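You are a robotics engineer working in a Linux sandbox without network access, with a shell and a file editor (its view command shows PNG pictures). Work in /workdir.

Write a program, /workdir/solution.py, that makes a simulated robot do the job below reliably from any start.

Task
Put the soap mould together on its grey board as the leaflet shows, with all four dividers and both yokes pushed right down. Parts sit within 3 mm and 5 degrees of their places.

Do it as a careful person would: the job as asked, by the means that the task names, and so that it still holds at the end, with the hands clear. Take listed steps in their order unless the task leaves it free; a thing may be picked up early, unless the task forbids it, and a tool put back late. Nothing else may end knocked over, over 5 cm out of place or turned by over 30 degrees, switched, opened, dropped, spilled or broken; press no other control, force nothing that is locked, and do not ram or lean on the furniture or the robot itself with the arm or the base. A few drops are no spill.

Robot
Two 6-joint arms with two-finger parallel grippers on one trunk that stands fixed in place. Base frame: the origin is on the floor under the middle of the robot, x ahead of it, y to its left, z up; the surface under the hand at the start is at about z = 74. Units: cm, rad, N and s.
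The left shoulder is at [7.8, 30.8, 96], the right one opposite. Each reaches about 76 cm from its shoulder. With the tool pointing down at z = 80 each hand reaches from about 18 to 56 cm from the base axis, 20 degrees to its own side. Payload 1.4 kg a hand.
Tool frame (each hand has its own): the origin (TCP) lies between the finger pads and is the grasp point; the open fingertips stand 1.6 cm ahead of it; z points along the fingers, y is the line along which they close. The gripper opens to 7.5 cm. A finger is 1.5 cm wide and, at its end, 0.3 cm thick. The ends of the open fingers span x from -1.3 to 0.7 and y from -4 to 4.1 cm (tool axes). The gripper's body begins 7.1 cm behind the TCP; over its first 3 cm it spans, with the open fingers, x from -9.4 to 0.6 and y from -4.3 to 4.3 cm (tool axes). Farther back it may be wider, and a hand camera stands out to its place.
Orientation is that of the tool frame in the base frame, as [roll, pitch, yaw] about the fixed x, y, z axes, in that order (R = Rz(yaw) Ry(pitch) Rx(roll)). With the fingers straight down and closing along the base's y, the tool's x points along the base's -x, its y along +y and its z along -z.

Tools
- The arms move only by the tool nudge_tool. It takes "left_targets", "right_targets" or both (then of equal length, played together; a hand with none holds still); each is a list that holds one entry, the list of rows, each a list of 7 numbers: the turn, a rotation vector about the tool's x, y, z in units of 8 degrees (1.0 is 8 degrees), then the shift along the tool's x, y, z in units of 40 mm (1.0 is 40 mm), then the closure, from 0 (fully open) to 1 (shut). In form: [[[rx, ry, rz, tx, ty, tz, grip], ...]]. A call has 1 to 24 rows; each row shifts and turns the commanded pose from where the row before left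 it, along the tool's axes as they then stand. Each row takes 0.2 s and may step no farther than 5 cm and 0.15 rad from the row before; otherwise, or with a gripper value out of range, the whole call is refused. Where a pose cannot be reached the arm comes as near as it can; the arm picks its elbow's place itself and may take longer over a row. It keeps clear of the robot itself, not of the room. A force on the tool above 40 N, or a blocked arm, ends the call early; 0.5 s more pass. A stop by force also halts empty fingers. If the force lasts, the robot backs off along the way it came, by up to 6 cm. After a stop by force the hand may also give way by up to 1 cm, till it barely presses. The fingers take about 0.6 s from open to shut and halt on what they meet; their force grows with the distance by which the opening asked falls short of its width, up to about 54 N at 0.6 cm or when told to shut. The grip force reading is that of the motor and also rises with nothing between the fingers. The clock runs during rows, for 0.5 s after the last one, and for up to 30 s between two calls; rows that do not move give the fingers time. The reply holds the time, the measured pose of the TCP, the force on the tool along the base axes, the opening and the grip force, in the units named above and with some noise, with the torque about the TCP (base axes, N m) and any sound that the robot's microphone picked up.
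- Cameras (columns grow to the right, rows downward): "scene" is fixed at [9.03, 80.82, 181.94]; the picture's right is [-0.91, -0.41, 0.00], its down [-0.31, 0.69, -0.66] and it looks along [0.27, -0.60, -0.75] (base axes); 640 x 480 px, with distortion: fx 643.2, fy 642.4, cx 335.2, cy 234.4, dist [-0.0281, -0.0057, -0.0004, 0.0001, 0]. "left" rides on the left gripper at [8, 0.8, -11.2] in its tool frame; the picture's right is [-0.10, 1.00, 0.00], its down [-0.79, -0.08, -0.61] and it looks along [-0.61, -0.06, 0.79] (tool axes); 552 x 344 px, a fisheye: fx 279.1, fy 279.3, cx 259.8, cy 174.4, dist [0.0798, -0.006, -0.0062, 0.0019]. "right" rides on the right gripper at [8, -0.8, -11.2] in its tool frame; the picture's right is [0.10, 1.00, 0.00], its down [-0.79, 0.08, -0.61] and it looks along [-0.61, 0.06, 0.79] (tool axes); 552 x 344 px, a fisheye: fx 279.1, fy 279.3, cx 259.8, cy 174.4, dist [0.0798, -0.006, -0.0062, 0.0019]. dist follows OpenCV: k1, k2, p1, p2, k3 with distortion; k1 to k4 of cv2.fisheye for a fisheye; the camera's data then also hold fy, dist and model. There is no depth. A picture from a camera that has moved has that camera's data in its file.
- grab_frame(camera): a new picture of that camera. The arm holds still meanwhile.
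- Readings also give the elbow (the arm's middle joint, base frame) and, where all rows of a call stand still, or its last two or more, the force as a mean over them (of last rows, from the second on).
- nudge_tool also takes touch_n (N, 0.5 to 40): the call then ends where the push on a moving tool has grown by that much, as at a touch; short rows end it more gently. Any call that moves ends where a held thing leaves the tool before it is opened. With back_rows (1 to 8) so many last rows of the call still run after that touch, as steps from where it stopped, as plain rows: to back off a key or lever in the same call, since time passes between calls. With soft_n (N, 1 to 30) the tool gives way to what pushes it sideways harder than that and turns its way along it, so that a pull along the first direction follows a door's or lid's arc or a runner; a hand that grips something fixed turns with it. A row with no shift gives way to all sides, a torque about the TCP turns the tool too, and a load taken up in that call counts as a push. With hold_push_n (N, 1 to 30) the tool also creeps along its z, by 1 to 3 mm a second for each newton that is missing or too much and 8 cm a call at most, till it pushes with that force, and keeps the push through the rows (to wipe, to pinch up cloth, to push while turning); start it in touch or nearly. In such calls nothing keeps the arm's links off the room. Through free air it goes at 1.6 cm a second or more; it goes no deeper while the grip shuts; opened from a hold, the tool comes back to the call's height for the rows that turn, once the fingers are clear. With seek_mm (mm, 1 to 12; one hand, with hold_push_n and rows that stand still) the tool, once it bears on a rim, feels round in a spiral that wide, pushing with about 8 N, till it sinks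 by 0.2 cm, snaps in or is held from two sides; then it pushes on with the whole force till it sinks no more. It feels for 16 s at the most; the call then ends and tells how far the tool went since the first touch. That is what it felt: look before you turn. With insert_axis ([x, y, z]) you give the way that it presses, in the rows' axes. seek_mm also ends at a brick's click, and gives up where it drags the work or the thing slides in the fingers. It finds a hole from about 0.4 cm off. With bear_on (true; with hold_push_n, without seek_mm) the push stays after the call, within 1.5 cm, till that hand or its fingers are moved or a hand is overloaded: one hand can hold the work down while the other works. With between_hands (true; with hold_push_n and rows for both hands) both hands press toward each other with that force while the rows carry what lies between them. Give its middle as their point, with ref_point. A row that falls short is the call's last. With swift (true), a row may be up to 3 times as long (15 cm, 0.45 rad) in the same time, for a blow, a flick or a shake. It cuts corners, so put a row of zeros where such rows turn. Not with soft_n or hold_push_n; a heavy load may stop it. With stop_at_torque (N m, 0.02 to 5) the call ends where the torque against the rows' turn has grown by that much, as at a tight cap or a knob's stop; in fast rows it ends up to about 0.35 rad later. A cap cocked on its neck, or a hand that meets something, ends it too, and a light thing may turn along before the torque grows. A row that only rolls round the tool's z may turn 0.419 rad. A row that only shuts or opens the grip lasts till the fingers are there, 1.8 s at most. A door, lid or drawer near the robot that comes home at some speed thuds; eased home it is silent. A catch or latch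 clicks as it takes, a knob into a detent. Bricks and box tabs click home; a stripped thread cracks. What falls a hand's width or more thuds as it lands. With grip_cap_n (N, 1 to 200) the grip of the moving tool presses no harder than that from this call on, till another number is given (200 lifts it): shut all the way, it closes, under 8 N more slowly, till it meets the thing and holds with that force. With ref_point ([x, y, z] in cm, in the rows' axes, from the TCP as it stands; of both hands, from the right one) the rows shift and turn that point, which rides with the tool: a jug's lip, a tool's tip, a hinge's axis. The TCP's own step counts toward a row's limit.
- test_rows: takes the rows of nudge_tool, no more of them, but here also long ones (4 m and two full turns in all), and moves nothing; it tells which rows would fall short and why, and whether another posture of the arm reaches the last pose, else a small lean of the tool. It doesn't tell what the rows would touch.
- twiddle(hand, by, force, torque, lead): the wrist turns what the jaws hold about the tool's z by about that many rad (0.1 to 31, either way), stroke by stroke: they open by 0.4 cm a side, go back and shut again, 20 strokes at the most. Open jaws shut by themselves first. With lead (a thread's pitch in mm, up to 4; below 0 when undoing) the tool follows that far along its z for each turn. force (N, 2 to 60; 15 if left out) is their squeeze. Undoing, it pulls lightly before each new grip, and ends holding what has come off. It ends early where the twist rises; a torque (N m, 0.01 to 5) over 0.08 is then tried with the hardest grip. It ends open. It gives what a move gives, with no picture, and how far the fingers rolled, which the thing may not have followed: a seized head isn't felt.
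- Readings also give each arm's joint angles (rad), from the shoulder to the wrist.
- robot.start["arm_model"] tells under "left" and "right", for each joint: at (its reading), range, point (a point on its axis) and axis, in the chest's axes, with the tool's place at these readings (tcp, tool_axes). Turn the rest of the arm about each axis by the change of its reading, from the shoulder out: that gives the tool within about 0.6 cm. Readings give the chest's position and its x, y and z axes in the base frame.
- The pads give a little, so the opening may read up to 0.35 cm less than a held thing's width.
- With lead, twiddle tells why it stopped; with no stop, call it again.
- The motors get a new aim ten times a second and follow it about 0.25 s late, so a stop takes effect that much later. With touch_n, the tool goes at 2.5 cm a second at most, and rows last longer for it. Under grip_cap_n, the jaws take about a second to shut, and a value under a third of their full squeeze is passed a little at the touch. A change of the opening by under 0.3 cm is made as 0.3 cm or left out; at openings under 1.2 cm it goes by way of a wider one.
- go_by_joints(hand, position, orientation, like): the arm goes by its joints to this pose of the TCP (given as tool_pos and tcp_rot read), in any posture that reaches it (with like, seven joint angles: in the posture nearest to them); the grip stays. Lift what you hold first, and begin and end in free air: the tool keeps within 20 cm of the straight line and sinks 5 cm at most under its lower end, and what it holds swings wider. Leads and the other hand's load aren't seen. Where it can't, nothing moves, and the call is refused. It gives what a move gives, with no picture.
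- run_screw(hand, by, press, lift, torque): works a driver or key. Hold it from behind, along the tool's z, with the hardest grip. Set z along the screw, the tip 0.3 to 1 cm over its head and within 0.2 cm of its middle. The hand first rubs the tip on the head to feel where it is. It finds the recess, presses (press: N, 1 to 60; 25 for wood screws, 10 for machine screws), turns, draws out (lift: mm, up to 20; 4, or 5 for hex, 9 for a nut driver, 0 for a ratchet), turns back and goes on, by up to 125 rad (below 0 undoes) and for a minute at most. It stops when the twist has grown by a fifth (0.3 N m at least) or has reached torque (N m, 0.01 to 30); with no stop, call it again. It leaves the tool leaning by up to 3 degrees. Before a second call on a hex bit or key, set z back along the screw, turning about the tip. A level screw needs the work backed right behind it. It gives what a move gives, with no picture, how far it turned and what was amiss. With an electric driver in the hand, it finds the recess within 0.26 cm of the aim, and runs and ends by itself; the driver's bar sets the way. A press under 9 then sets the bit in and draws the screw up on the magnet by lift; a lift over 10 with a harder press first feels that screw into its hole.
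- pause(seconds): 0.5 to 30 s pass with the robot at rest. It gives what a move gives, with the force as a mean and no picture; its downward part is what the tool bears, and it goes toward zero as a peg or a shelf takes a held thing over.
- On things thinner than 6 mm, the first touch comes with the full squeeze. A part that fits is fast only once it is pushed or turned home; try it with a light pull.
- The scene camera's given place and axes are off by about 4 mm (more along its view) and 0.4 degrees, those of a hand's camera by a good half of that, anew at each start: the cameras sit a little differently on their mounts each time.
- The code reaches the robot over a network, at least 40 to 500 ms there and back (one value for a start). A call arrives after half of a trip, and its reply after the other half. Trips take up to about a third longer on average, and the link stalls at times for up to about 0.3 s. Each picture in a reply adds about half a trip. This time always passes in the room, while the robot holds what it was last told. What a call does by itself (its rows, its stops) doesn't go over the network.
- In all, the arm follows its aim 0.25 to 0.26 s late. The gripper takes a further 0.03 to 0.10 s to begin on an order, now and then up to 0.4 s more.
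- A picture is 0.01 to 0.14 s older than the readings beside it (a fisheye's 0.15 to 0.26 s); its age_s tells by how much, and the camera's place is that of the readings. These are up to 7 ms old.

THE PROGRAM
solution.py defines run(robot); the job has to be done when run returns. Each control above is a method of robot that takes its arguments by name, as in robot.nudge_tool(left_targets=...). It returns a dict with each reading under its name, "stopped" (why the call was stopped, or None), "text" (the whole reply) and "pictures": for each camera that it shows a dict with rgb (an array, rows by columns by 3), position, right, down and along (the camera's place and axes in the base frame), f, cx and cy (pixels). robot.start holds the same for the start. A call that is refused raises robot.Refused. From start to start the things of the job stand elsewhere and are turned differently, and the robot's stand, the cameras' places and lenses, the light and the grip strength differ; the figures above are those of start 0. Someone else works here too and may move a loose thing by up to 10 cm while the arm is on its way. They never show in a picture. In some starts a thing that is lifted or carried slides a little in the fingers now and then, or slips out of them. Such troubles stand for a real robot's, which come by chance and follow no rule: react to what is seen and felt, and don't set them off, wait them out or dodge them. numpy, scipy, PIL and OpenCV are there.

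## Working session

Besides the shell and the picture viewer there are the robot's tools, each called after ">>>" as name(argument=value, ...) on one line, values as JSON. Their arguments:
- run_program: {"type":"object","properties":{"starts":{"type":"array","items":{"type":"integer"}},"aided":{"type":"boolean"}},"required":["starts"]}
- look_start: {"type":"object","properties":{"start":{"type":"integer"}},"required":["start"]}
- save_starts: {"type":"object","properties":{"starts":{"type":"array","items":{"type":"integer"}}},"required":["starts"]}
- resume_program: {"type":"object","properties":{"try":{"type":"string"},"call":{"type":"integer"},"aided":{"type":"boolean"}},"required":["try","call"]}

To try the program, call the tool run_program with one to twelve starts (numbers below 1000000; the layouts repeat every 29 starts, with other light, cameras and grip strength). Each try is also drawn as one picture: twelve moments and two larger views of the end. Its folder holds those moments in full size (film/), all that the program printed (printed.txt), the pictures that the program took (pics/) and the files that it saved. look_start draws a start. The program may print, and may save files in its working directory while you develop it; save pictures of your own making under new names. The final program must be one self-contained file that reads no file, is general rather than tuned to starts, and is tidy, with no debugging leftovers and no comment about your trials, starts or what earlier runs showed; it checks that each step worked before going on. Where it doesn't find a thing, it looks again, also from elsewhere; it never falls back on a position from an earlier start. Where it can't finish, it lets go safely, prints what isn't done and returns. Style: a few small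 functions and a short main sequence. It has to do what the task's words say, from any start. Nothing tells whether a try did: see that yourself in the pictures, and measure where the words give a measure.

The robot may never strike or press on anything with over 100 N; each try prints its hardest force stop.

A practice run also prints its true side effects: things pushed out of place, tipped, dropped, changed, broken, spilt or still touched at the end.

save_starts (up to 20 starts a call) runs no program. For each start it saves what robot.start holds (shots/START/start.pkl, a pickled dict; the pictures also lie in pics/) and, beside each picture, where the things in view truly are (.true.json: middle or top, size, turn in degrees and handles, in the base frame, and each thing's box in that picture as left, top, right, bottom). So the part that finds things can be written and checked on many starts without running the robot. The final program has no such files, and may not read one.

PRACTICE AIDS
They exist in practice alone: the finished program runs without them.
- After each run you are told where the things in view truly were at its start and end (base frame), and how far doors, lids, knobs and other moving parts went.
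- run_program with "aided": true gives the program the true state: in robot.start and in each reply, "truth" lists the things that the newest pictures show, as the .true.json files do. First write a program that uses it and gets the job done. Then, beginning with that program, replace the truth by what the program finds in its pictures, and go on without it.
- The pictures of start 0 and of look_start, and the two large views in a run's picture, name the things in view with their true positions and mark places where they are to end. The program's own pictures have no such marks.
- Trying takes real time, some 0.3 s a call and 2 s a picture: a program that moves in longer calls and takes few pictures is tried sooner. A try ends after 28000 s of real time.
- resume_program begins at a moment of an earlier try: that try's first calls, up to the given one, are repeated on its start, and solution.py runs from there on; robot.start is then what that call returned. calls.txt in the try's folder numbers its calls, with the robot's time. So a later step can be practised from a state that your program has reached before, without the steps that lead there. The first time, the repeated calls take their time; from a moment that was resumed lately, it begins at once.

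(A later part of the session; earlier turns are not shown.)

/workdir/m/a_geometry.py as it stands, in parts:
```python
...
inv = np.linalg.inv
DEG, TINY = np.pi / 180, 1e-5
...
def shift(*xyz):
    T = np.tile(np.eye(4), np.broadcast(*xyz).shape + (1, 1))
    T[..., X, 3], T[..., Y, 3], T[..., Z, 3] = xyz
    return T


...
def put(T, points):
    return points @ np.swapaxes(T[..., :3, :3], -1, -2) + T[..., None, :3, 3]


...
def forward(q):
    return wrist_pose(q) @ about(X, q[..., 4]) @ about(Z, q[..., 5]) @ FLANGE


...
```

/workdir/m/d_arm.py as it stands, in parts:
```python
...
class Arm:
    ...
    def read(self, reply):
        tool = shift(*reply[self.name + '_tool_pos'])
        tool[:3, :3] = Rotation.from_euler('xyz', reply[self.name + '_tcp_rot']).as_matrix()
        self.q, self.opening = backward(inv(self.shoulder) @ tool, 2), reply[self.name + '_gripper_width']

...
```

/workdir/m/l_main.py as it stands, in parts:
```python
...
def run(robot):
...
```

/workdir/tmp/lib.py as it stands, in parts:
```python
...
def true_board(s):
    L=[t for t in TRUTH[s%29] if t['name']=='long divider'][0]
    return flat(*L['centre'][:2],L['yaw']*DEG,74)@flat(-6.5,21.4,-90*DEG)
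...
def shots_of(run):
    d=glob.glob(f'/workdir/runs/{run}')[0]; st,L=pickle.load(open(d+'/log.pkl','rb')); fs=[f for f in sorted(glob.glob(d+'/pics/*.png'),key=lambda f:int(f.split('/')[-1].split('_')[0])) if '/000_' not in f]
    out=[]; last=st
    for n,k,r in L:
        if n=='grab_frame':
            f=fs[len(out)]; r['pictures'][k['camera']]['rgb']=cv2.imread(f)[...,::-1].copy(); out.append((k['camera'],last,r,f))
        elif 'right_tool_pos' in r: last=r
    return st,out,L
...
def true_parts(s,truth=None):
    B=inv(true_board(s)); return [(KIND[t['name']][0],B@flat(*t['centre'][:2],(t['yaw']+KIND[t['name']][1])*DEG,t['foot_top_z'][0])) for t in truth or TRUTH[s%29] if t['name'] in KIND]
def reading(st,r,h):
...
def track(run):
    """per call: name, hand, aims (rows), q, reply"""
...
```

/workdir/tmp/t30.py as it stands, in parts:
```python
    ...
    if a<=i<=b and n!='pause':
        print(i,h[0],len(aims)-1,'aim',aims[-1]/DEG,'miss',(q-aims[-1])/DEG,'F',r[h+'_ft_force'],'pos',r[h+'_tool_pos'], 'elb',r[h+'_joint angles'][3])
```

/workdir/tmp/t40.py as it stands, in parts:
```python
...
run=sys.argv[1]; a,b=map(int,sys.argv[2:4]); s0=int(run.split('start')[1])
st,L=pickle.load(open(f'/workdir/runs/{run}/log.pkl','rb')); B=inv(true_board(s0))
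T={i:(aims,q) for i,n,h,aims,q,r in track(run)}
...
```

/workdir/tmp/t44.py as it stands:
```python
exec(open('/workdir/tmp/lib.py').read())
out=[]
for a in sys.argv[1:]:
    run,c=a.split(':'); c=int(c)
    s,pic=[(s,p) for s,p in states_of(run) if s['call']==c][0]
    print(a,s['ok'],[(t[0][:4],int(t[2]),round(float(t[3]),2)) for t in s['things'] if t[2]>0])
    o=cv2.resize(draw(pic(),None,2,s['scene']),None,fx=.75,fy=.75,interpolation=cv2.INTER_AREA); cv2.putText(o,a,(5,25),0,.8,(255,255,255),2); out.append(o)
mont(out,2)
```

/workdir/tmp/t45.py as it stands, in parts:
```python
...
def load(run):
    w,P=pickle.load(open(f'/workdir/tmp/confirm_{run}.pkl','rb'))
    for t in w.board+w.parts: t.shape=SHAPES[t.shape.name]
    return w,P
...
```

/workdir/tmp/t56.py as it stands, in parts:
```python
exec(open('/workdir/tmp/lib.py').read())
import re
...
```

>>> run_program(starts=[138,126,116,132,135,100], aided=true)

```text
start 138: the program ran to its end; ended at 959 s after 542 calls; force stops 0; side effects: none; picture: runs/026_start138/film.png
truly, at the start (base frame, cm): mould side middle [36.7, 13.3, 76.8], turned -6.0 degrees; mould end middle [42.5, -45.6, 76.7], turned -92.0 degrees; yoke middle [31.1, 28.1, 75.5], turned 71.0 degrees; mould side middle [43.8, 21.3, 76.8], turned -179.0 degrees; mould end middle [30.0, -28.1, 76.7], turned 119.0 degrees; yoke middle [24.9, -6.8, 75.5], turned -20.0 degrees; long divider middle [47.0, -28.3, 76.9], turned 0.0 degrees; cross divider middle [47.0, -32.1, 76.9], turned -90.0 degrees; cross divider middle [47.0, -35.9, 76.9], turned -90.0 degrees; cross divider middle [47.0, -39.7, 76.9], turned -90.0 degrees; leaflet middle [62.6, -5.0, 88.7], turned -90.0 degrees; red coupling middle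 [25.7, 43.9, 74.9], turned 180.0 degrees; yellow coupling middle [30.7, 43.9, 74.9], turned 180.0 degrees; scent can middle [53.7, 38.0, 83.0], turned -90.0 degrees; green coupling middle [35.7, 43.9, 74.9], turned 180.0 degrees
truly, at the end (base frame, cm): mould side middle [47.4, -7.0, 78.2], turned -90.0 degrees; mould end middle [40.5, -16.8, 78.1], turned -90.0 degrees; yoke middle [40.5, 5.2, 80.2], turned 89.0 degrees; mould side middle [33.6, -6.9, 78.2], turned 90.0 degrees; mould end middle [40.5, 2.8, 78.1], turned 90.0 degrees; yoke middle [40.5, -19.2, 80.2], turned -91.0 degrees; long divider middle [40.4, -7.1, 78.5], turned 90.0 degrees; cross divider middle [40.5, -11.5, 78.5], turned -90.0 degrees; cross divider middle [40.5, -7.0, 78.5], turned -90.0 degrees; cross divider middle [40.5, -2.5, 78.5], turned -90.0 degrees; red coupling middle [25.7, 43.9, 74.9], turned 180.0 degrees; yellow coupling middle [30.7, 43.9, 74.9], turned 180.0 degrees; green coupling middle [35.7, 43.9, 74.9], turned 180.0 degrees; blue coupling middle [40.3, 43.9, 74.9], turned -180.0 degrees; scent can middle [53.7, 38.0, 83.0], turned -90.0 degrees; colour can middle [53.7, 51.0, 83.0], turned -90.0 degrees
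Trying again: forced end.
Trying again: the cross divider is not where it was.
Trying again: forced cross divider.
The mould is together.
calls 542 pictures 124 cpu 77 MB 261

start 126: the program ran to its end; ended at 525 s after 264 calls; force stops 0; side effects: none; picture: runs/026_start126/film.png
truly, at the start (base frame, cm): mould side middle [40.6, 19.9, 76.8], turned 1.0 degrees; mould end middle [32.6, -35.6, 76.7], turned 4.0 degrees; yoke middle [43.6, 31.3, 75.5], turned -94.0 degrees; mould side middle [45.4, 24.3, 76.8], turned -179.0 degrees; mould end middle [56.0, -40.0, 76.7], turned -117.0 degrees; yoke middle [30.9, 4.3, 75.5], turned -163.0 degrees; long divider middle [52.0, -23.3, 76.9], turned 0.0 degrees; cross divider middle [52.0, -27.1, 76.9], turned -90.0 degrees; cross divider middle [52.0, -30.9, 76.9], turned -90.0 degrees; cross divider middle [52.0, -34.7, 76.9], turned -90.0 degrees; leaflet middle [67.6, 0.0, 88.7], turned -90.0 degrees
truly, at the end (base frame, cm): mould side middle [52.4, -2.0, 78.2], turned -90.0 degrees; mould end middle [32.6, -35.6, 76.7], turned 4.0 degrees; yoke middle [43.6, 31.3, 75.5], turned -94.0 degrees; mould side middle [38.7, -2.0, 78.2], turned 90.0 degrees; mould end middle [59.8, -32.6, 77.6], turned -86.0 degrees; yoke middle [30.9, 4.3, 75.5], turned -163.0 degrees; long divider middle [52.0, -23.3, 76.9], turned 0.0 degrees; cross divider middle [52.0, -27.1, 76.9], turned -90.0 degrees; cross divider middle [52.0, -30.7, 76.8], turned -90.0 degrees; cross divider middle [52.0, -34.9, 76.8], turned -90.0 degrees; red coupling middle [30.7, 48.9, 74.9], turned 180.0 degrees; yellow coupling middle [35.7, 48.9, 74.9], turned 180.0 degrees; green coupling middle [40.7, 48.9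, 74.9], turned 180.0 degrees; blue coupling middle [45.3, 48.9, 74.9], turned -180.0 degrees; scent can middle [58.7, 43.0, 83.0], turned -90.0 degrees; colour can middle [58.7, 56.0, 83.0], turned -90.0 degrees
Trying again: forced end.
Trying again: the search did not find every end.
Trying again: the search did not find every end.
Trying again: the search did not find every end.
Not done: still to be put in: end, end, long divider, cross divider, cross divider, cross divider, yoke, yoke.
calls 264 pictures 76 cpu 94 MB 277

start 116: the program ran to its end; ended at 904 s after 552 calls; force stops 0; side effects: none; picture: runs/026_start116/film.png
truly, at the start (base frame, cm): mould side middle [46.1, 12.3, 76.8], turned 2.0 degrees; mould end middle [45.9, -23.4, 76.7], turned 84.0 degrees; yoke middle [44.7, 33.8, 75.5], turned -57.0 degrees; mould side middle [63.6, 22.4, 76.8], turned 8.0 degrees; mould end middle [43.5, -34.4, 76.7], turned -176.0 degrees; yoke middle [36.7, -6.4, 75.5], turned 19.0 degrees; long divider middle [57.0, -28.3, 76.9], turned 0.0 degrees; cross divider middle [57.0, -32.1, 76.9], turned -90.0 degrees; cross divider middle [57.0, -35.9, 76.9], turned -90.0 degrees; cross divider middle [57.0, -39.7, 76.9], turned -90.0 degrees; red coupling middle [35.7, 43.9, 74.9], turned 180.0 degrees; yellow coupling middle [40.7, 43.9, 74.9], turned 180.0 degrees; green coupling middle [45.7, 43.9, 74.9], turned 180.0 degrees; blue coupling middle [50.3, 43.9, 74.9], turned -180.0 degrees; scent can middle [63.7, 38.0, 83.0], turned -90.0 degrees; colour can middle [63.7, 51.0, 83.0], turned -90.0 degrees
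truly, at the end (base frame, cm): mould side middle [43.6, -6.9, 78.2], turned 90.0 degrees; mould end middle [50.5, 2.8, 78.1], turned 90.0 degrees; yoke middle [50.5, 5.2, 80.2], turned -90.0 degrees; mould side middle [57.3, -6.9, 78.2], turned -90.0 degrees; mould end middle [50.5, -16.7, 78.1], turned -90.0 degrees; yoke middle [50.5, -19.1, 80.2], turned -90.0 degrees; long divider middle [50.5, -6.9, 78.5], turned 90.0 degrees; cross divider middle [50.5, -11.4, 78.5], turned -90.0 degrees; cross divider middle [50.5, -6.9, 78.5], turned -90.0 degrees; cross divider middle [50.5, -2.4, 78.5], turned -90.0 degrees; red coupling middle [35.7, 43.9, 74.9], turned 180.0 degrees; yellow coupling middle [40.7, 43.9, 74.9], turned 180.0 degrees; green coupling middle [45.7, 43.9, 74.9], turned 180.0 degrees; blue coupling middle [50.3, 43.9, 74.9], turned -180.0 degrees; scent can middle [63.7, 38.0, 83.0], turned -90.0 degrees
Trying again: forced side.
Trying again: forced cross divider.
The mould is together.
calls 552 pictures 123 cpu 77 MB 259

start 132: the program ran to its end; ended at 1096 s after 632 calls; force stops 0; side effects: none; picture: runs/026_start132/film.png
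truly, at the start (base frame, cm): mould side middle [48.1, 14.1, 76.8], turned 1.0 degrees; mould end middle [40.9, -34.3, 76.7], turned 163.0 degrees; yoke middle [42.8, 31.8, 75.5], turned -58.0 degrees; mould side middle [56.2, 20.1, 76.8], turned 173.0 degrees; mould end middle [40.9, -44.0, 76.7], turned 98.0 degrees; yoke middle [33.9, -0.8, 75.5], turned -7.0 degrees; long divider middle [57.0, -28.3, 76.9], turned 0.0 degrees; cross divider middle [57.0, -32.1, 76.9], turned -90.0 degrees; cross divider middle [57.0, -35.9, 76.9], turned -90.0 degrees; cross divider middle [57.0, -39.7, 76.9], turned -90.0 degrees; red coupling middle [35.7, 43.9, 74.9], turned 180.0 degrees; yellow coupling middle [40.7, 43.9, 74.9], turned 180.0 degrees; green coupling middle [45.7, 43.9, 74.9], turned 180.0 degrees; blue coupling middle [50.3, 43.9, 74.9], turned -180.0 degrees; scent can middle [63.7, 38.0, 83.0], turned -90.0 degrees; colour can middle [63.7, 51.0, 83.0], turned -90.0 degrees
truly, at the end (base frame, cm): mould side middle [57.3, -6.9, 78.2], turned -90.0 degrees; mould end middle [50.5, -16.7, 78.1], turned -90.0 degrees; yoke middle [50.5, 5.2, 80.2], turned -90.0 degrees; mould side middle [43.6, -6.9, 78.2], turned 90.0 degrees; mould end middle [50.4, 2.9, 78.1], turned 90.0 degrees; yoke middle [50.5, -19.1, 80.2], turned -90.0 degrees; long divider middle [50.5, -6.9, 78.5], turned 90.0 degrees; cross divider middle [50.5, -11.4, 78.5], turned -90.0 degrees; cross divider middle [50.4, -6.9, 78.5], turned -90.0 degrees; cross divider middle [50.4, -2.4, 78.5], turned -90.0 degrees; red coupling middle [35.7, 43.9, 74.9], turned 180.0 degrees; yellow coupling middle [40.7, 43.9, 74.9], turned 180.0 degrees; green coupling middle [45.7, 43.9,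 74.9], turned 180.0 degrees; blue coupling middle [50.3, 43.9, 74.9], turned -180.0 degrees; scent can middle [63.7, 38.0, 83.0], turned -90.0 degrees
Trying again: the side has slid too far in the fingers.
Trying again: the side has slid too far in the fingers.
Trying again: forced end.
Trying again: forced cross divider.
The mould is together.
calls 632 pictures 138 cpu 84 MB 259

start 135: the program ran to its end; ended at 3648 s after 2494 calls; force stops 0; side effects: none; picture: runs/026_start135/film.png
truly, at the start (base frame, cm): mould side middle [44.6, 14.1, 76.8], turned -180.0 degrees; mould end middle [43.4, -43.1, 76.7], turned -86.0 degrees; yoke middle [48.2, 29.1, 75.5], turned -44.0 degrees; mould side middle [50.5, 18.5, 76.8], turned 180.0 degrees; mould end middle [42.2, -33.9, 76.7], turned -22.0 degrees; yoke middle [37.1, -8.2, 75.5], turned -15.0 degrees; long divider middle [57.0, -28.3, 76.9], turned 0.0 degrees; cross divider middle [57.0, -32.1, 76.9], turned -90.0 degrees; cross divider middle [57.0, -35.9, 76.9], turned -90.0 degrees; cross divider middle [57.0, -39.7, 76.9], turned -90.0 degrees; red coupling middle [35.7, 43.9, 74.9], turned 180.0 degrees; yellow coupling middle [40.7, 43.9, 74.9], turned 180.0 degrees; leaflet middle [71.6, -5.2, 88.7], turned -91.0 degrees; green coupling middle [45.7, 43.9, 74.9], turned 180.0 degrees; blue coupling middle [50.3, 43.9, 74.9], turned -180.0 degrees; scent can middle [63.7, 38.0, 83.0], turned -90.0 degrees
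truly, at the end (base frame, cm): mould side middle [57.5, -6.9, 78.2], turned -90.0 degrees; mould end middle [50.6, -16.8, 78.2], turned -90.0 degrees; yoke middle [48.2, 29.1, 75.5], turned -44.0 degrees; mould side middle [43.6, -7.0, 78.2], turned 90.0 degrees; mould end middle [50.6, 2.9, 78.2], turned 90.0 degrees; yoke middle [37.1, -8.2, 75.5], turned -15.0 degrees; long divider middle [54.4, -6.9, 78.7], turned -90.0 degrees; cross divider middle [57.1, -32.1, 76.9], turned -90.0 degrees; cross divider middle [57.7, -37.1, 76.0], turned 94.0 degrees; cross divider middle [57.1, -39.9, 76.8], turned -90.0 degrees; red coupling middle [35.7, 43.9, 74.9], turned 180.0 degrees; yellow coupling middle [40.7, 43.9, 74.9], turned 180.0 degrees; green coupling middle [45.7, 43.9, 74.9], turned 180.0 degrees; blue coupling middle [50.3, 43.9, 74.9], turned -180.0 degrees; scent can middle [63.7, 38.0, 83.0], turned -90.0 degrees
Trying again: the cross divider does not go in.
Trying again: the cross divider does not go in.
Trying again: forced cross divider.
Trying again: the cross divider does not go in.
Trying again: the cross divider does not go in.
Trying again: the cross divider does not go in.
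Trying again: the cross divider does not go in.
Trying again: the cross divider does not go in.
Trying again: the search did not find every cross divider.
Trying again: the search did not find every cross divider.
Trying again: the search did not find every cross divider.
Not done: still to be put in: cross divider, cross divider, cross divider, yoke, yoke.
calls 2494 pictures 554 cpu 368 MB 337

start 100: the program ran to its end; ended at 990 s after 627 calls; force stops 0; side effects: none; picture: runs/026_start100/film.png
truly, at the start (base frame, cm): mould side middle [50.3, 14.7, 76.8], turned -1.0 degrees; mould end middle [34.7, -27.9, 76.7], turned 160.0 degrees; yoke middle [41.5, 30.9, 75.5], turned -127.0 degrees; mould side middle [50.5, 18.5, 76.8], turned 180.0 degrees; mould end middle [45.8, -39.1, 76.7], turned 4.0 degrees; yoke middle [34.6, -8.2, 75.5], turned -158.0 degrees; long divider middle [57.0, -28.3, 76.9], turned 0.0 degrees; cross divider middle [57.0, -32.1, 76.9], turned -90.0 degrees; cross divider middle [57.0, -35.9, 76.9], turned -90.0 degrees; cross divider middle [57.0, -39.7, 76.9], turned -90.0 degrees; red coupling middle [35.7, 43.9, 74.9], turned 180.0 degrees; yellow coupling middle [40.7, 43.9, 74.9], turned 180.0 degrees; green coupling middle [45.7, 43.9, 74.9], turned 180.0 degrees; blue coupling middle [50.3, 43.9, 74.9], turned -180.0 degrees; scent can middle [63.7, 38.0, 83.0], turned -90.0 degrees; colour can middle [63.7, 51.0, 83.0], turned -90.0 degrees
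truly, at the end (base frame, cm): mould side middle [57.3, -7.0, 78.2], turned -90.0 degrees; mould end middle [50.5, -16.8, 78.1], turned -90.0 degrees; yoke middle [50.5, 5.2, 80.2], turned -90.0 degrees; mould side middle [43.6, -7.1, 78.2], turned 90.0 degrees; mould end middle [50.4, 2.8, 78.1], turned 90.0 degrees; yoke middle [50.5, -19.2, 80.2], turned 90.0 degrees; long divider middle [50.4, -7.1, 78.5], turned 90.0 degrees; cross divider middle [50.4, -11.7, 78.5], turned -90.0 degrees; cross divider middle [50.5, -7.0, 78.5], turned -90.0 degrees; cross divider middle [50.5, -2.6, 78.5], turned -90.0 degrees; red coupling middle [35.7, 43.9, 74.9], turned 180.0 degrees; yellow coupling middle [40.7, 43.9, 74.9], turned 180.0 degrees; green coupling middle [45.7, 43.9, 74.9], turned 180.0 degrees; blue coupling middle [50.3, 43.9, 74.9], turned -180.0 degrees; scent can middle [63.7, 38.0, 83.0], turned -90.0 degrees
Trying again: the side has slid too far in the fingers.
Trying again: forced cross divider.
The mould is together.
calls 627 pictures 140 cpu 90 MB 258
```

```bash
cd /workdir; awk '/MOVE long/{p=1} /MOVE cross/{if(p) exit} p' runs/026_start135/notes.txt | grep -v " miss " | cut -c1-140 | head -70
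```

```text
[191] MOVE long divider R5.6/15 c2
[194]   seen 191.0 0.85 [-0.    0.02  0.01 -0.03  0.02  0.13]
[195]   down [-0.11  0.03 -0.28 -0.13 -0.21 -0.14]
[199]   load 73.0 1.0 open 0.33 [-0.06  0.    0.02  0.38 -0.24  0.1 ] 0.0
[202]   load 73.0 0.34 open 0.33 [-0.07  0.    0.02  0.34 -0.28  0.08] 0.06
[205]   load 73.0 0.37 open 0.33 [-0.07  0.01  0.01  0.31 -0.29  0.06] 0.04
[205]   SLID [-0.18  0.    0.12 -0.08 -0.15 -0.06] 6 69.0 0.42
[215]   load 69.0 0.03 open 0.33 [-0.25  0.01  0.13  0.23 -0.46  0.  ] 0.0
[218]   load 69.0 0.12 open 0.33 [-0.25  0.01  0.12  0.21 -0.47  0.01] 0.01
[218]   SLID [ 0.02  0.01 -0.86 -0.07  0.66  0.01] 6 65.0 0.46
[218]     SEEN [ 54.09  -8.29   3.59  91.8  119.63]
[228]   load 65.0 0.31 open 0.33 [-0.24  0.02 -0.73  0.15  0.19  0.02] 0.04
[231]   load 65.0 0.31 open 0.33 [-0.25  0.02 -0.81  0.12 -0.46  0.01] 0.05
[231]   SLID [-0.05  0.01 -0.42 -0.01  0.75  0.  ] 6 59.0 0.42
[231]     SEEN [ 49.54 -14.38  -1.52  90.6  119.14]
[238]   load 57.0 0.42 open 0.33 [-0.33  0.03 -1.24  0.11 -0.08  0.02] 0.01
[241]   load 57.0 0.47 open 0.33 [-0.34  0.03 -1.21  0.13 -0.12  0.03] 0.02
[241]   SLID [-0.02  0.   -0.2   0.03  2.61 -0.03] 6 56.0 0.48
[241]     SEEN [-13.29  -2.48  -5.24  72.27  58.41]
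[242]   sink 4.05 [-11.33   1.45   0.34  55.3   46.  ]
[244]   load 58.0 0.47 open 0.33 [-0.33  0.04 -1.48  0.16  1.97  0.01] 0.02
[244]   SLID [ 0.06  0.   -0.17  0.01 -0.11 -0.02] 6 60.0 0.48
[244]   DIP 4.7 [-12.58   1.04  -0.13  57.28  49.26] 0 0
[251]   load 59.0 0.51 open 0.33 [-0.25  0.04 -1.66  0.18  1.7  -0.03] 0.04
[251]     SEEN [-4.83  1.76  1.28 55.67 52.79]
[257]   load 59.0 0.41 open 0.33 [-0.26  0.04 -1.69  0.18  1.51 -0.04] 0.03
[260]   load 60.0 0.42 open 0.33 [-0.26  0.04 -1.71  0.19  1.31 -0.06] 0.06
[260]   SLID [ 0.13  0.   -0.31  0.03  0.58 -0.03] 6 59.0 0.44
[260]     SEEN [-1.18  0.84  0.02 60.05 61.63]
[266]   load 59.0 0.41 open 0.33 [-0.13  0.05 -2.09  0.23  1.22 -0.11] 0.05
[269]   load 59.0 0.37 open 0.33 [-0.14  0.05 -2.09  0.25  0.95 -0.12] 0.05
[269]   SLID [ 0.05  0.   -0.16  0.04  2.65 -0.02] 6 57.0 0.4
[269]     SEEN [-0.67 -1.86 -1.48 61.46 57.33]
[270]   sink 4.05 [ 1.98 -2.71 -2.63 47.47 47.95]
[272]   load 56.0 0.38 open 0.3 [-0.18  0.05 -2.48  0.33  1.58 -0.13] 0.03
[272]   SLID [-0.09  0.   -0.18  0.05 -1.82  0.  ] 6 54.0 0.37
[272]   DIP 4.7 [ 4.92 -2.42 -1.61 48.9  62.76] 0 0
[279]   load 55.0 0.36 open 0.3 [-0.26  0.05 -2.62  0.39 -0.5  -0.13] 0.05
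[282]   load 56.0 0.41 open 0.3 [-0.27  0.05 -2.65  0.41 -0.98 -0.13] 0.01
[282]   SLID [-0.17  0.   -0.14  0.05 -2.19 -0.  ] 6 52.0 0.38
[282]     SEEN [ 3.79 -0.36 -0.44 59.31 69.27]
[288]   load 52.0 0.37 open 0.3 [-0.44  0.06 -2.8   0.48 -3.57 -0.14] 0.03
[291]   load 52.0 0.37 open 0.3 [-0.45  0.06 -2.81  0.51 -4.04 -0.13] 0.03
[291]   SLID [ 0.04  0.   -0.22  0.08 -0.08 -0.01] 6 51.0 0.37
[291]     SEEN [-0.06 -2.01 -1.8  67.41 70.79]
[296]   load 51.0 0.35 open 0.3 [-0.41  0.06 -3.05  0.6  -4.62 -0.14] 0.06
[299]   load 51.0 0.39 open 0.3 [-0.42  0.06 -3.09  0.63 -5.29 -0.14] 0.05
[299]   SLID [ 0.04  0.    0.08  0.08 -1.08  0.02] 6 53.0 0.43
[299]     SEEN [ 2.53 -2.79 -2.43 64.51 71.92]
[300]   sink 4.05 [ 0.16  1.04  0.89 43.85 42.78]
[301]   sink 3.4 [-1.73  0.05 -0.53 42.64 42.34]
[303]   load 50.0 0.38 open 0.3 [-0.38  0.07 -3.03  0.74 -6.26 -0.11] 0.02
[303]   SLID [ 0.15  0.    0.11  0.01  1.27 -0.01] 6 52.0 0.37
[303]   DIP 4.7 [-3.57  0.43  0.02 43.85 39.3 ] 0 0
[310]   load 56.0 0.45 open 0.3 [-0.21  0.08 -2.92  0.78 -5.85 -0.13] 0.0
[313]   load 57.0 0.49 open 0.3 [-0.23  0.08 -2.95  0.82 -6.73 -0.13] 0.01
[313]   SLID [ 0.11  0.01  0.02  0.06 -0.72 -0.01] 6 59.0 0.49
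[313]     SEEN [ 2.31 -0.1  -0.16 63.3  71.61]
[319]   load 58.0 0.4 open 0.3 [-0.07  0.09 -2.99  0.89 -8.04 -0.14] 0.0
[322]   load 59.0 0.49 open 0.3 [-0.06  0.09 -3.02  0.9  -8.48 -0.14] 0.01
[322]   SLID [ 0.17  0.   -0.08  0.04 -0.85  0.01] 6 62.0 0.52
[322]     SEEN [-1.21 -3.25 -3.99 68.29 75.34]
[328]   load 61.0 0.41 open 0.3 [ 0.14  0.09 -3.14  0.95 -9.72 -0.12] 0.02
[331]   load 62.0 0.52 open 0.3 [  0.16   0.09  -3.17   0.96 -10.02  -0.12] 0.01
[331]     SEEN [ 0.25 -0.82 -1.18 65.85 68.93]
[332]   sink 4.05 [-0.73  0.9   1.41 42.36 41.76]
[333]   sink 3.4 [-1.52  1.05  0.48 40.83 40.61]
[335]   load 58.0 0.4 open 0.3 [  0.19   0.08  -3.19   0.96 -10.24  -0.11] 0.01
[335]   SLID [ 0.29 -0.   -0.06 -0.01  0.07  0.04] 6 60.0 0.43
[335]   DIP 4.7 [-5.44  1.59  0.62 41.79 42.18] 0 0.05
```

```bash
cd /workdir; awk '/MOVE end/{p=1} p' runs/026_start126/notes.txt | grep -v " miss " | cut -c1-140 | head -50
```

```text
[108] MOVE end R4.8/30 t-10 shallow c7
[112]   seen 133.0 0.98 [ 0.   -0.1   0.02  0.15  0.02  0.25]
[113]   down [ 0.31 -0.01 -0.02 -0.06  0.47 -0.09]
[117]   load 82.0 0.99 open 1.33 [ 0.  0.  0.  0. -0.  0.] 0.36
[120]   load 82.0 0.93 open 1.33 [-0.09 -0.    0.01  0.2  -0.16 -0.01] 0.0
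[123]   load 82.0 0.87 open 1.33 [-0.08 -0.    0.01  0.29 -0.13 -0.02] 0.0
[124] BACK [ 9.93 -0.27  8.3 ] 1.33
[127]   sink -0.6 [-0.33  0.96  1.02 -5.62 -6.01]
[128]   sink -1.2 [ 0.42 -0.01  0.18 -6.08 -6.36]
[132]   GONE end 97.0 0.030927835051546393
[132] TROUBLE forced end
[141]   guess 12 end 0.02 [ 9.77 -0.    1.43]
[141]   guess 6 end 0.05 [ 9.77 -0.    1.44]
[141]   guess 3 end 0.05 [ 9.77 -0.    1.44]
[141]   guess 12 end 0.0 [-9.78  0.    1.4 ]
[141]   guess 6 end 0.0 [-9.78  0.    1.4 ]
[141]   guess 3 end 0.0 [-9.78  0.    1.4 ]
[175]   guess 12 end 0.06 [9.78 0.01 1.37]
[175]   guess 6 end 0.14 [9.82 0.02 1.33]
[175]   guess 3 end 0.12 [9.82 0.02 1.32]
[175]   guess 12 end 0.05 [-9.78  0.    1.37]
[175]   guess 6 end 0.05 [-9.79  0.    1.36]
[175]   guess 3 end 0.05 [-9.79  0.01  1.35]
[175] TROUBLE the search did not find every end
[185]   guess 12 end 0.03 [ 9.77 -0.    1.42]
[185]   guess 6 end 0.03 [ 9.77 -0.    1.43]
[185]   guess 3 end 0.07 [ 9.77 -0.    1.45]
[185]   guess 12 end 0.0 [-9.78  0.    1.4 ]
[185]   guess 6 end 0.0 [-9.78  0.    1.4 ]
[185]   guess 3 end 0.0 [-9.78  0.    1.4 ]
[219]   guess 12 end 0.12 [9.82 0.   1.28]
[219]   guess 6 end 0.12 [9.82 0.   1.28]
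[219]   guess 3 end 0.12 [9.81 0.01 1.22]
[219]   guess 12 end 0.07 [-9.77  0.    1.41]
[219]   guess 6 end 0.07 [-9.77  0.01  1.4 ]
[219]   guess 3 end 0.07 [-9.78  0.01  1.41]
[219] TROUBLE the search did not find every end
[229]   guess 12 end 0.05 [ 9.77 -0.    1.42]
[229]   guess 6 end 0.04 [ 9.77 -0.    1.43]
[229]   guess 3 end 0.04 [ 9.77 -0.    1.43]
[229]   guess 12 end 0.0 [-9.78  0.    1.4 ]
[229]   guess 6 end 0.0 [-9.78  0.    1.4 ]
[229]   guess 3 end 0.0 [-9.78  0.    1.4 ]
[263]   guess 12 end 0.12 [9.81 0.01 1.28]
[263]   guess 6 end 0.13 [9.81 0.01 1.28]
[263]   guess 3 end 0.13 [9.81 0.01 1.28]
[263]   guess 12 end 0.05 [-9.78  0.    1.31]
[263]   guess 6 end 0.06 [-9.78  0.    1.29]
[263]   guess 3 end 0.05 [-9.78  0.    1.29]
[263] TROUBLE the search did not find every end
```

```bash
cd /workdir; python3 tmp/t44.py 026_start135:199 026_start135:202 026_start135:215 026_start135:331 026_start126:117 026_start126:132
```

```text
026_start135:199 True [('boar', 119, 0.8), ('plat', 59, 1.0), ('side', 22, 1.0), ('side', 289, 0.9), ('end', 144, 0.62), ('long', 73, 1.0), ('cros', 217, 0.81), ('cros', 189, 0.69), ('cros', 208, 0.8)]
026_start135:202 True [('plat', 130, 0.22), ('side', 181, 0.75), ('side', 155, 0.5), ('end', 68, 0.01), ('long', 73, 0.34), ('yoke', 180, 0.83)]
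026_start135:215 True [('plat', 120, 0.23), ('side', 176, 0.44), ('side', 141, 0.56), ('end', 68, 0.0), ('long', 69, 0.03), ('yoke', 143, 0.48)]
026_start135:331 True [('plat', 62, 0.98), ('side', 138, 0.98), ('side', 160, 0.78), ('end', 77, 0.83), ('long', 62, 0.52), ('yoke', 215, 0.97)]
026_start126:117 False [('end', 82, 0.99), ('long', 112, 0.04), ('cros', 126, 0.02), ('cros', 102, 0.02), ('cros', 107, 0.06)]
026_start126:132 False [('end', 97, 0.03), ('long', 49, 0.84), ('cros', 9, 1.0), ('cros', 25, 0.0), ('cros', 27, 0.0)]
```

View /workdir/tmp/a.png

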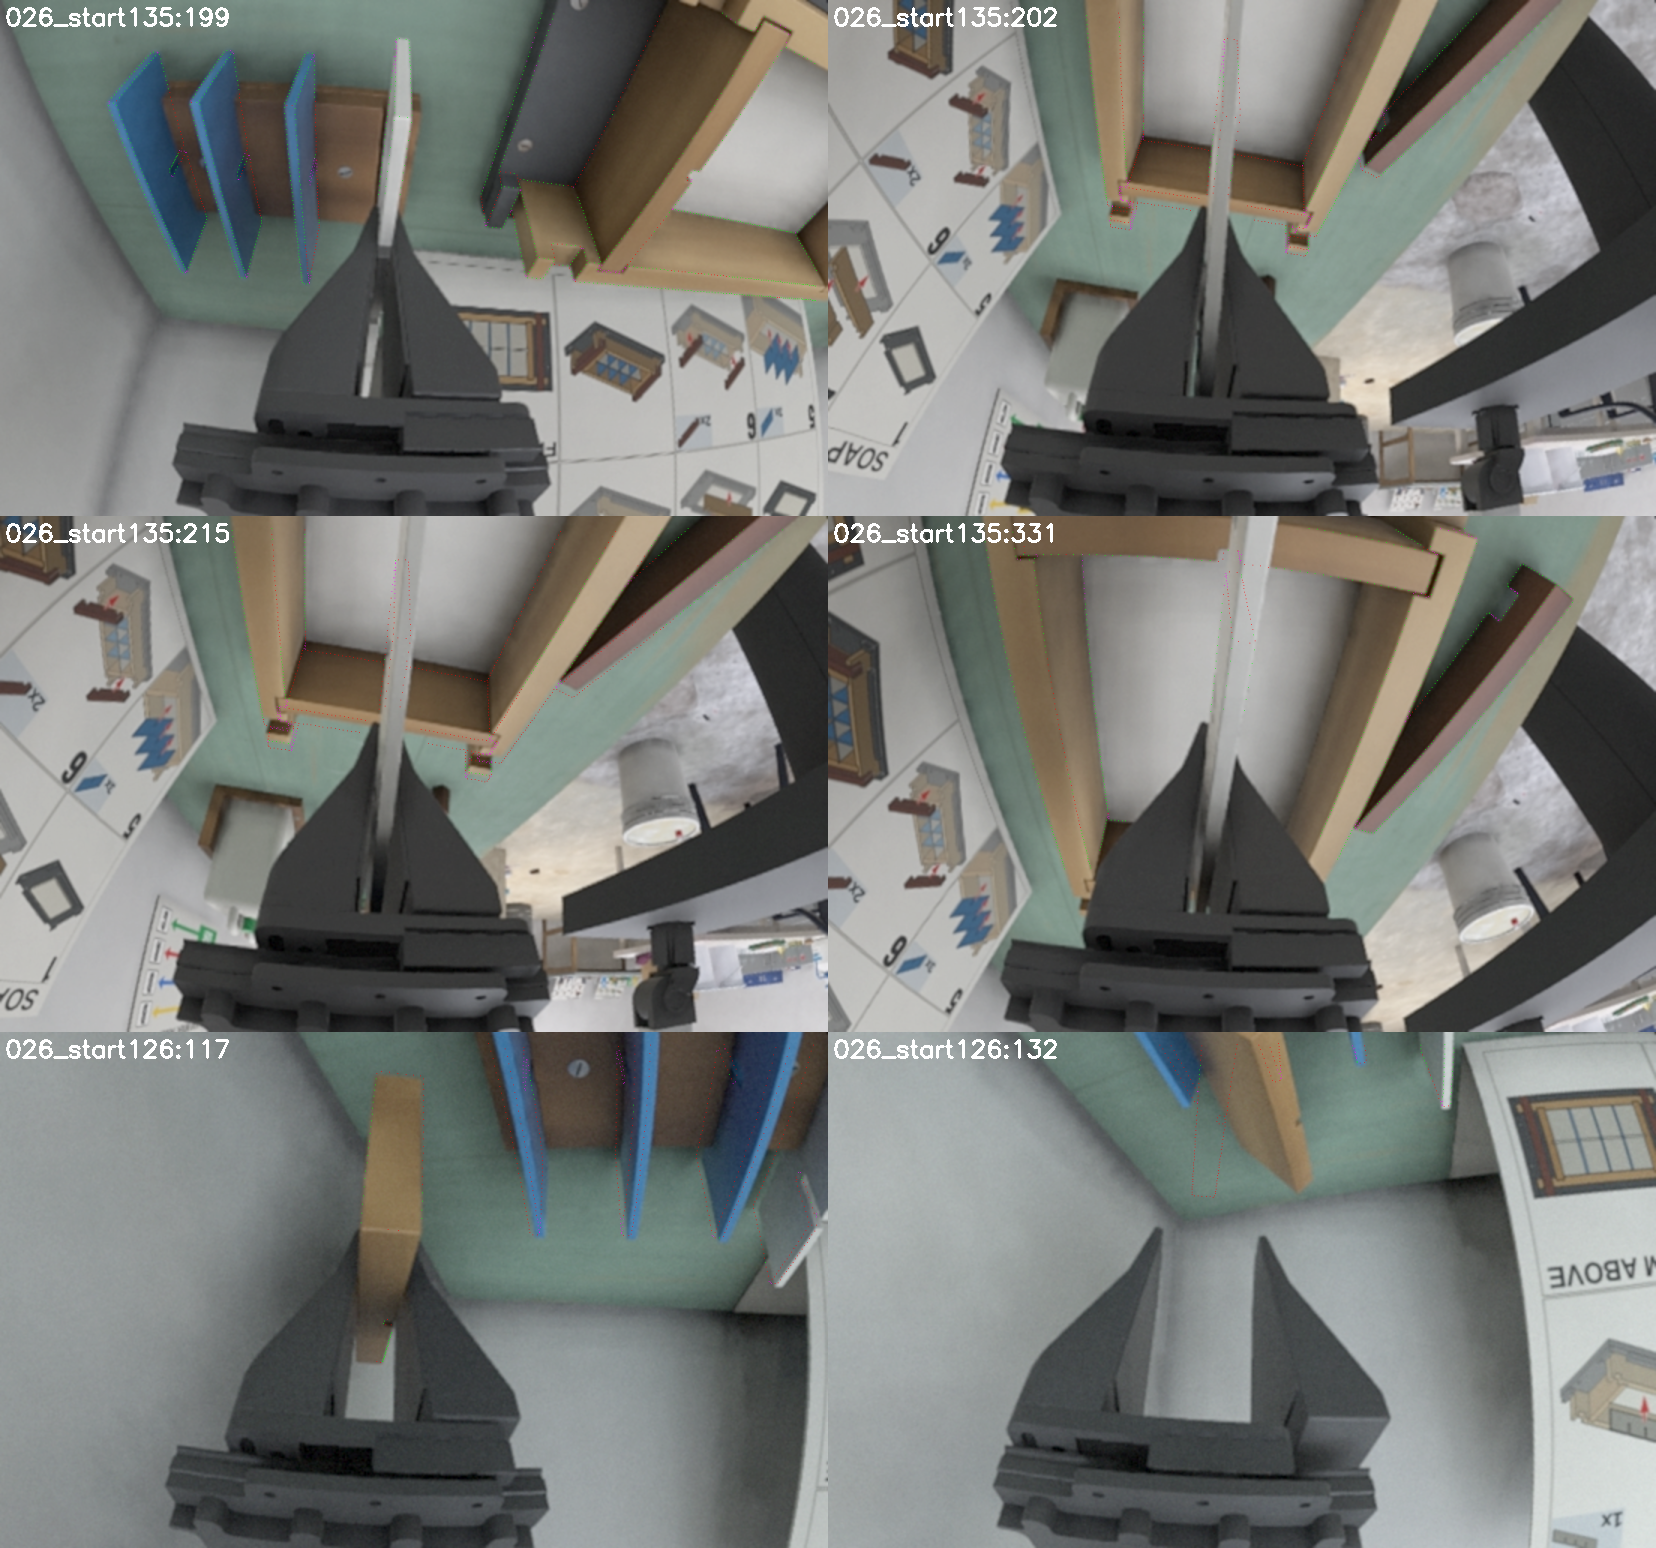

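```bash
cd /workdir; python3 - <<'E'
exec(open('/workdir/tmp/lib.py').read())
def show(run,name,calls):
    st,L=pickle.load(open(f'runs/{run}/log.pkl','rb')); B=inv(true_board(int(run.split('start')[1])))
    for c in calls:
        for u in L[c-1][2].get('truth') or []:
            if u['name']==name: print(run,c,name,put(B,np.array([u['centre']]))[0],u['foot_top_z'],u.get('yaw'))
show('026_start135','long divider',(199,202,205,215,241,331))
T=track('026_start135')
for i,n,h,aims,q,r in T:
    if 197<=i<=202: print(i,n,len(aims),(q/DEG).round(0),r[h+'_ft_force'],r[h+'_tool_pos'],r[h+'_gripper_width'], r['text'][:0], [k for k in r if 'sound' in k])
    if i==200: print(np.array([put(shift(6,-30,96)@forward(a),np.zeros((1,3)))[0] for a in aims])[::2])
E
for s in 132 100; do grep -B6 -A1 "BACK" runs/026_start$s/notes.txt | grep -v -E " miss |sink" | cut -c1-120 | head -16; done; grep -E "LEFT long|CONFIRM|DOWN" runs/026_start135/notes.txt | head -9
```

```text
026_start135 199 long divider [21.3  6.6  8.2] [79.9, 84.4] 0.0
026_start135 202 long divider [ 3.8  0.6 14.5] [79.3, 97.7] -82.0
026_start135 205 long divider [ 3.8  0.6 16.1] [81.0, 99.3] -82.0
026_start135 215 long divider [ 2.1  0.8 12.8] [79.1, 94.5] -84.0
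026_start135 241 long divider [ 8.8  0.4 11.4] [80.1, 90.7] -91.0
026_start135 331 long divider [ 6.8  0.1 11.4] [82.5, 88.3] -90.0
197 nudge_tool 12 [ 2. 47. 70. 48. -0.  1.] [0.2, 0.1, -2.3] [53.33, -28.23, 83.55] 0.33  []
198 pause 12 [ 2. 47. 70. 48. -0.  1.] [0.1, 0.4, -2.4] [53.34, -28.23, 83.55] 0.33  []
200 nudge_tool 24 [25. 50. 48. 72. 17. 69.] [-6.2, 3.3, 10.1] [51.17, -8.07, 91.28] 0.41  []
[[ 53.73 -28.12  84.86]
 [ 51.71 -27.05  85.48]
 [ 48.63 -25.83  87.74]
 [ 45.33 -24.83  89.63]
 [ 41.87 -24.05  91.13]
 [ 42.94 -23.15  90.68]
 [ 44.1  -21.4   90.83]
 [ 45.16 -19.52  90.89]
 [ 46.08 -17.5   90.87]
 [ 46.85 -15.36  90.77]
 [ 47.43 -13.1   90.61]
 [ 49.76 -11.14  87.81]]
201 pause 24 [25. 50. 48. 71. 18. 69.] [-3.5, 3.9, 10.0] [51.23, -7.76, 91.02] 0.33  []
[73]   load 91.0 0.45 open 1.54 [ 0.01  0.01 -0.08  0.34  2.29 -0.17] 0.01
[76]   load 90.0 0.46 open 1.54 [ 0.01  0.01 -0.09  0.34  2.33 -0.16] 0.01
[76]   SLID [-0.03  0.    0.02 -0.02 -0.69  0.03] 6 94.0 0.31
[77] BACK [0.74 7.13 1.95] 1.54
--
[101]   seen 214.0 0.97 [-0.01  0.03  0.01  0.09 -0.01  0.08]
[102]   down [-0.18 -0.01 -0.06  0.2  -0.37 -0.27]
[106]   load 77.0 0.9 open 1.54 [-0.03 -0.01 -0.03 -0.12  0.31 -0.1 ] 0.03
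[110]   load 77.0 0.06 open 1.54 [-0.05 -0.01 -0.01 -0.11  0.3  -0.08] 0.42
[113]   load 76.0 0.04 open 1.54 [-0.05 -0.01 -0.01 -0.11  0.28 -0.08] 0.43
[113]   SLID [ 0.06 -0.    0.33  0.02  3.48 -0.04] 6 132.0 0.33
[114] BACK [-0.43  7.28  1.4 ] 1.54
--
[252]   LEFT end 52.0 0.83 [-0.1  -0.12 -0.57  0.29 -0.16  0.1 ]
[252] MOVE end R4.8/25 t10 c5
[255]   seen 146.0 0.95 [ 0.02 -0.1   0.01 -0.16 -0.08 -0.36]
[72]   load 102.0 0.09 open 1.51 [ 0.03  0.01 -0.    0.52  0.38  0.15] 0.33
[75]   load 99.0 0.06 open 1.51 [ 0.03  0.01 -0.02  0.52  0.39  0.15] 0.26
[75]   SLID [ 0.11 -0.01  0.57 -0.06 -5.75 -0.01] 6 107.0 0.12
[76] BACK [1.19 6.88 1.66] 1.51
[78] STOPPED stopped in row 23 (left hand): the held thing left the tool; the commanded pose is now the measured one t: 
--
[449]   seen 82.0 0.96 [ 0.01  0.02  0.01 -0.18 -0.03  0.02]
[450]   down [ 0.05  0.03 -0.06  0.    0.37 -0.05]
[454]   load 24.0 0.96 open 0.32 [ 0.03  0.01 -0.    0.16  0.07  0.17] 0.0
[454]   TILT -0.4 0.148
[457]   load 24.0 0.83 open 0.32 [ 0.02  0.   -0.01  0.07  0.19  0.1 ] 0.01
[457]   TILT 0.1 0.146
[458] BACK [ 4.31 -0.16  8.87] 0.32
[81]   DOWN [ 1.56 -0.06  0.58  0.28  2.86]
[109]   DOWN [1.27 1.12 1.62 0.92 6.37]
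[145]   DOWN [ 1.69 -0.62 -0.12 -2.39 -2.15]
[187]   DOWN [-0.05 -1.77 -0.55  0.98  0.48]
[495]   DOWN [-0.49 -1.36 -2.62 24.41 22.79]
[499]   LEFT long divider 200.0 0.42 [-0.28  0.5   1.98  0.25  0.07 -0.46]
[1106]   LEFT long divider 13.0 0.23 [-0.69  0.72  1.66 -0.77  0.07  0.16]
[1133]   LEFT long divider 0.0 0.0 [-0.69  1.17  1.76 -0.91  0.1  -0.05]
[1343]   LEFT long divider 44.0 0.2 [-1.13  1.43  1.02 -0.87 -0.03 -0.39]
```

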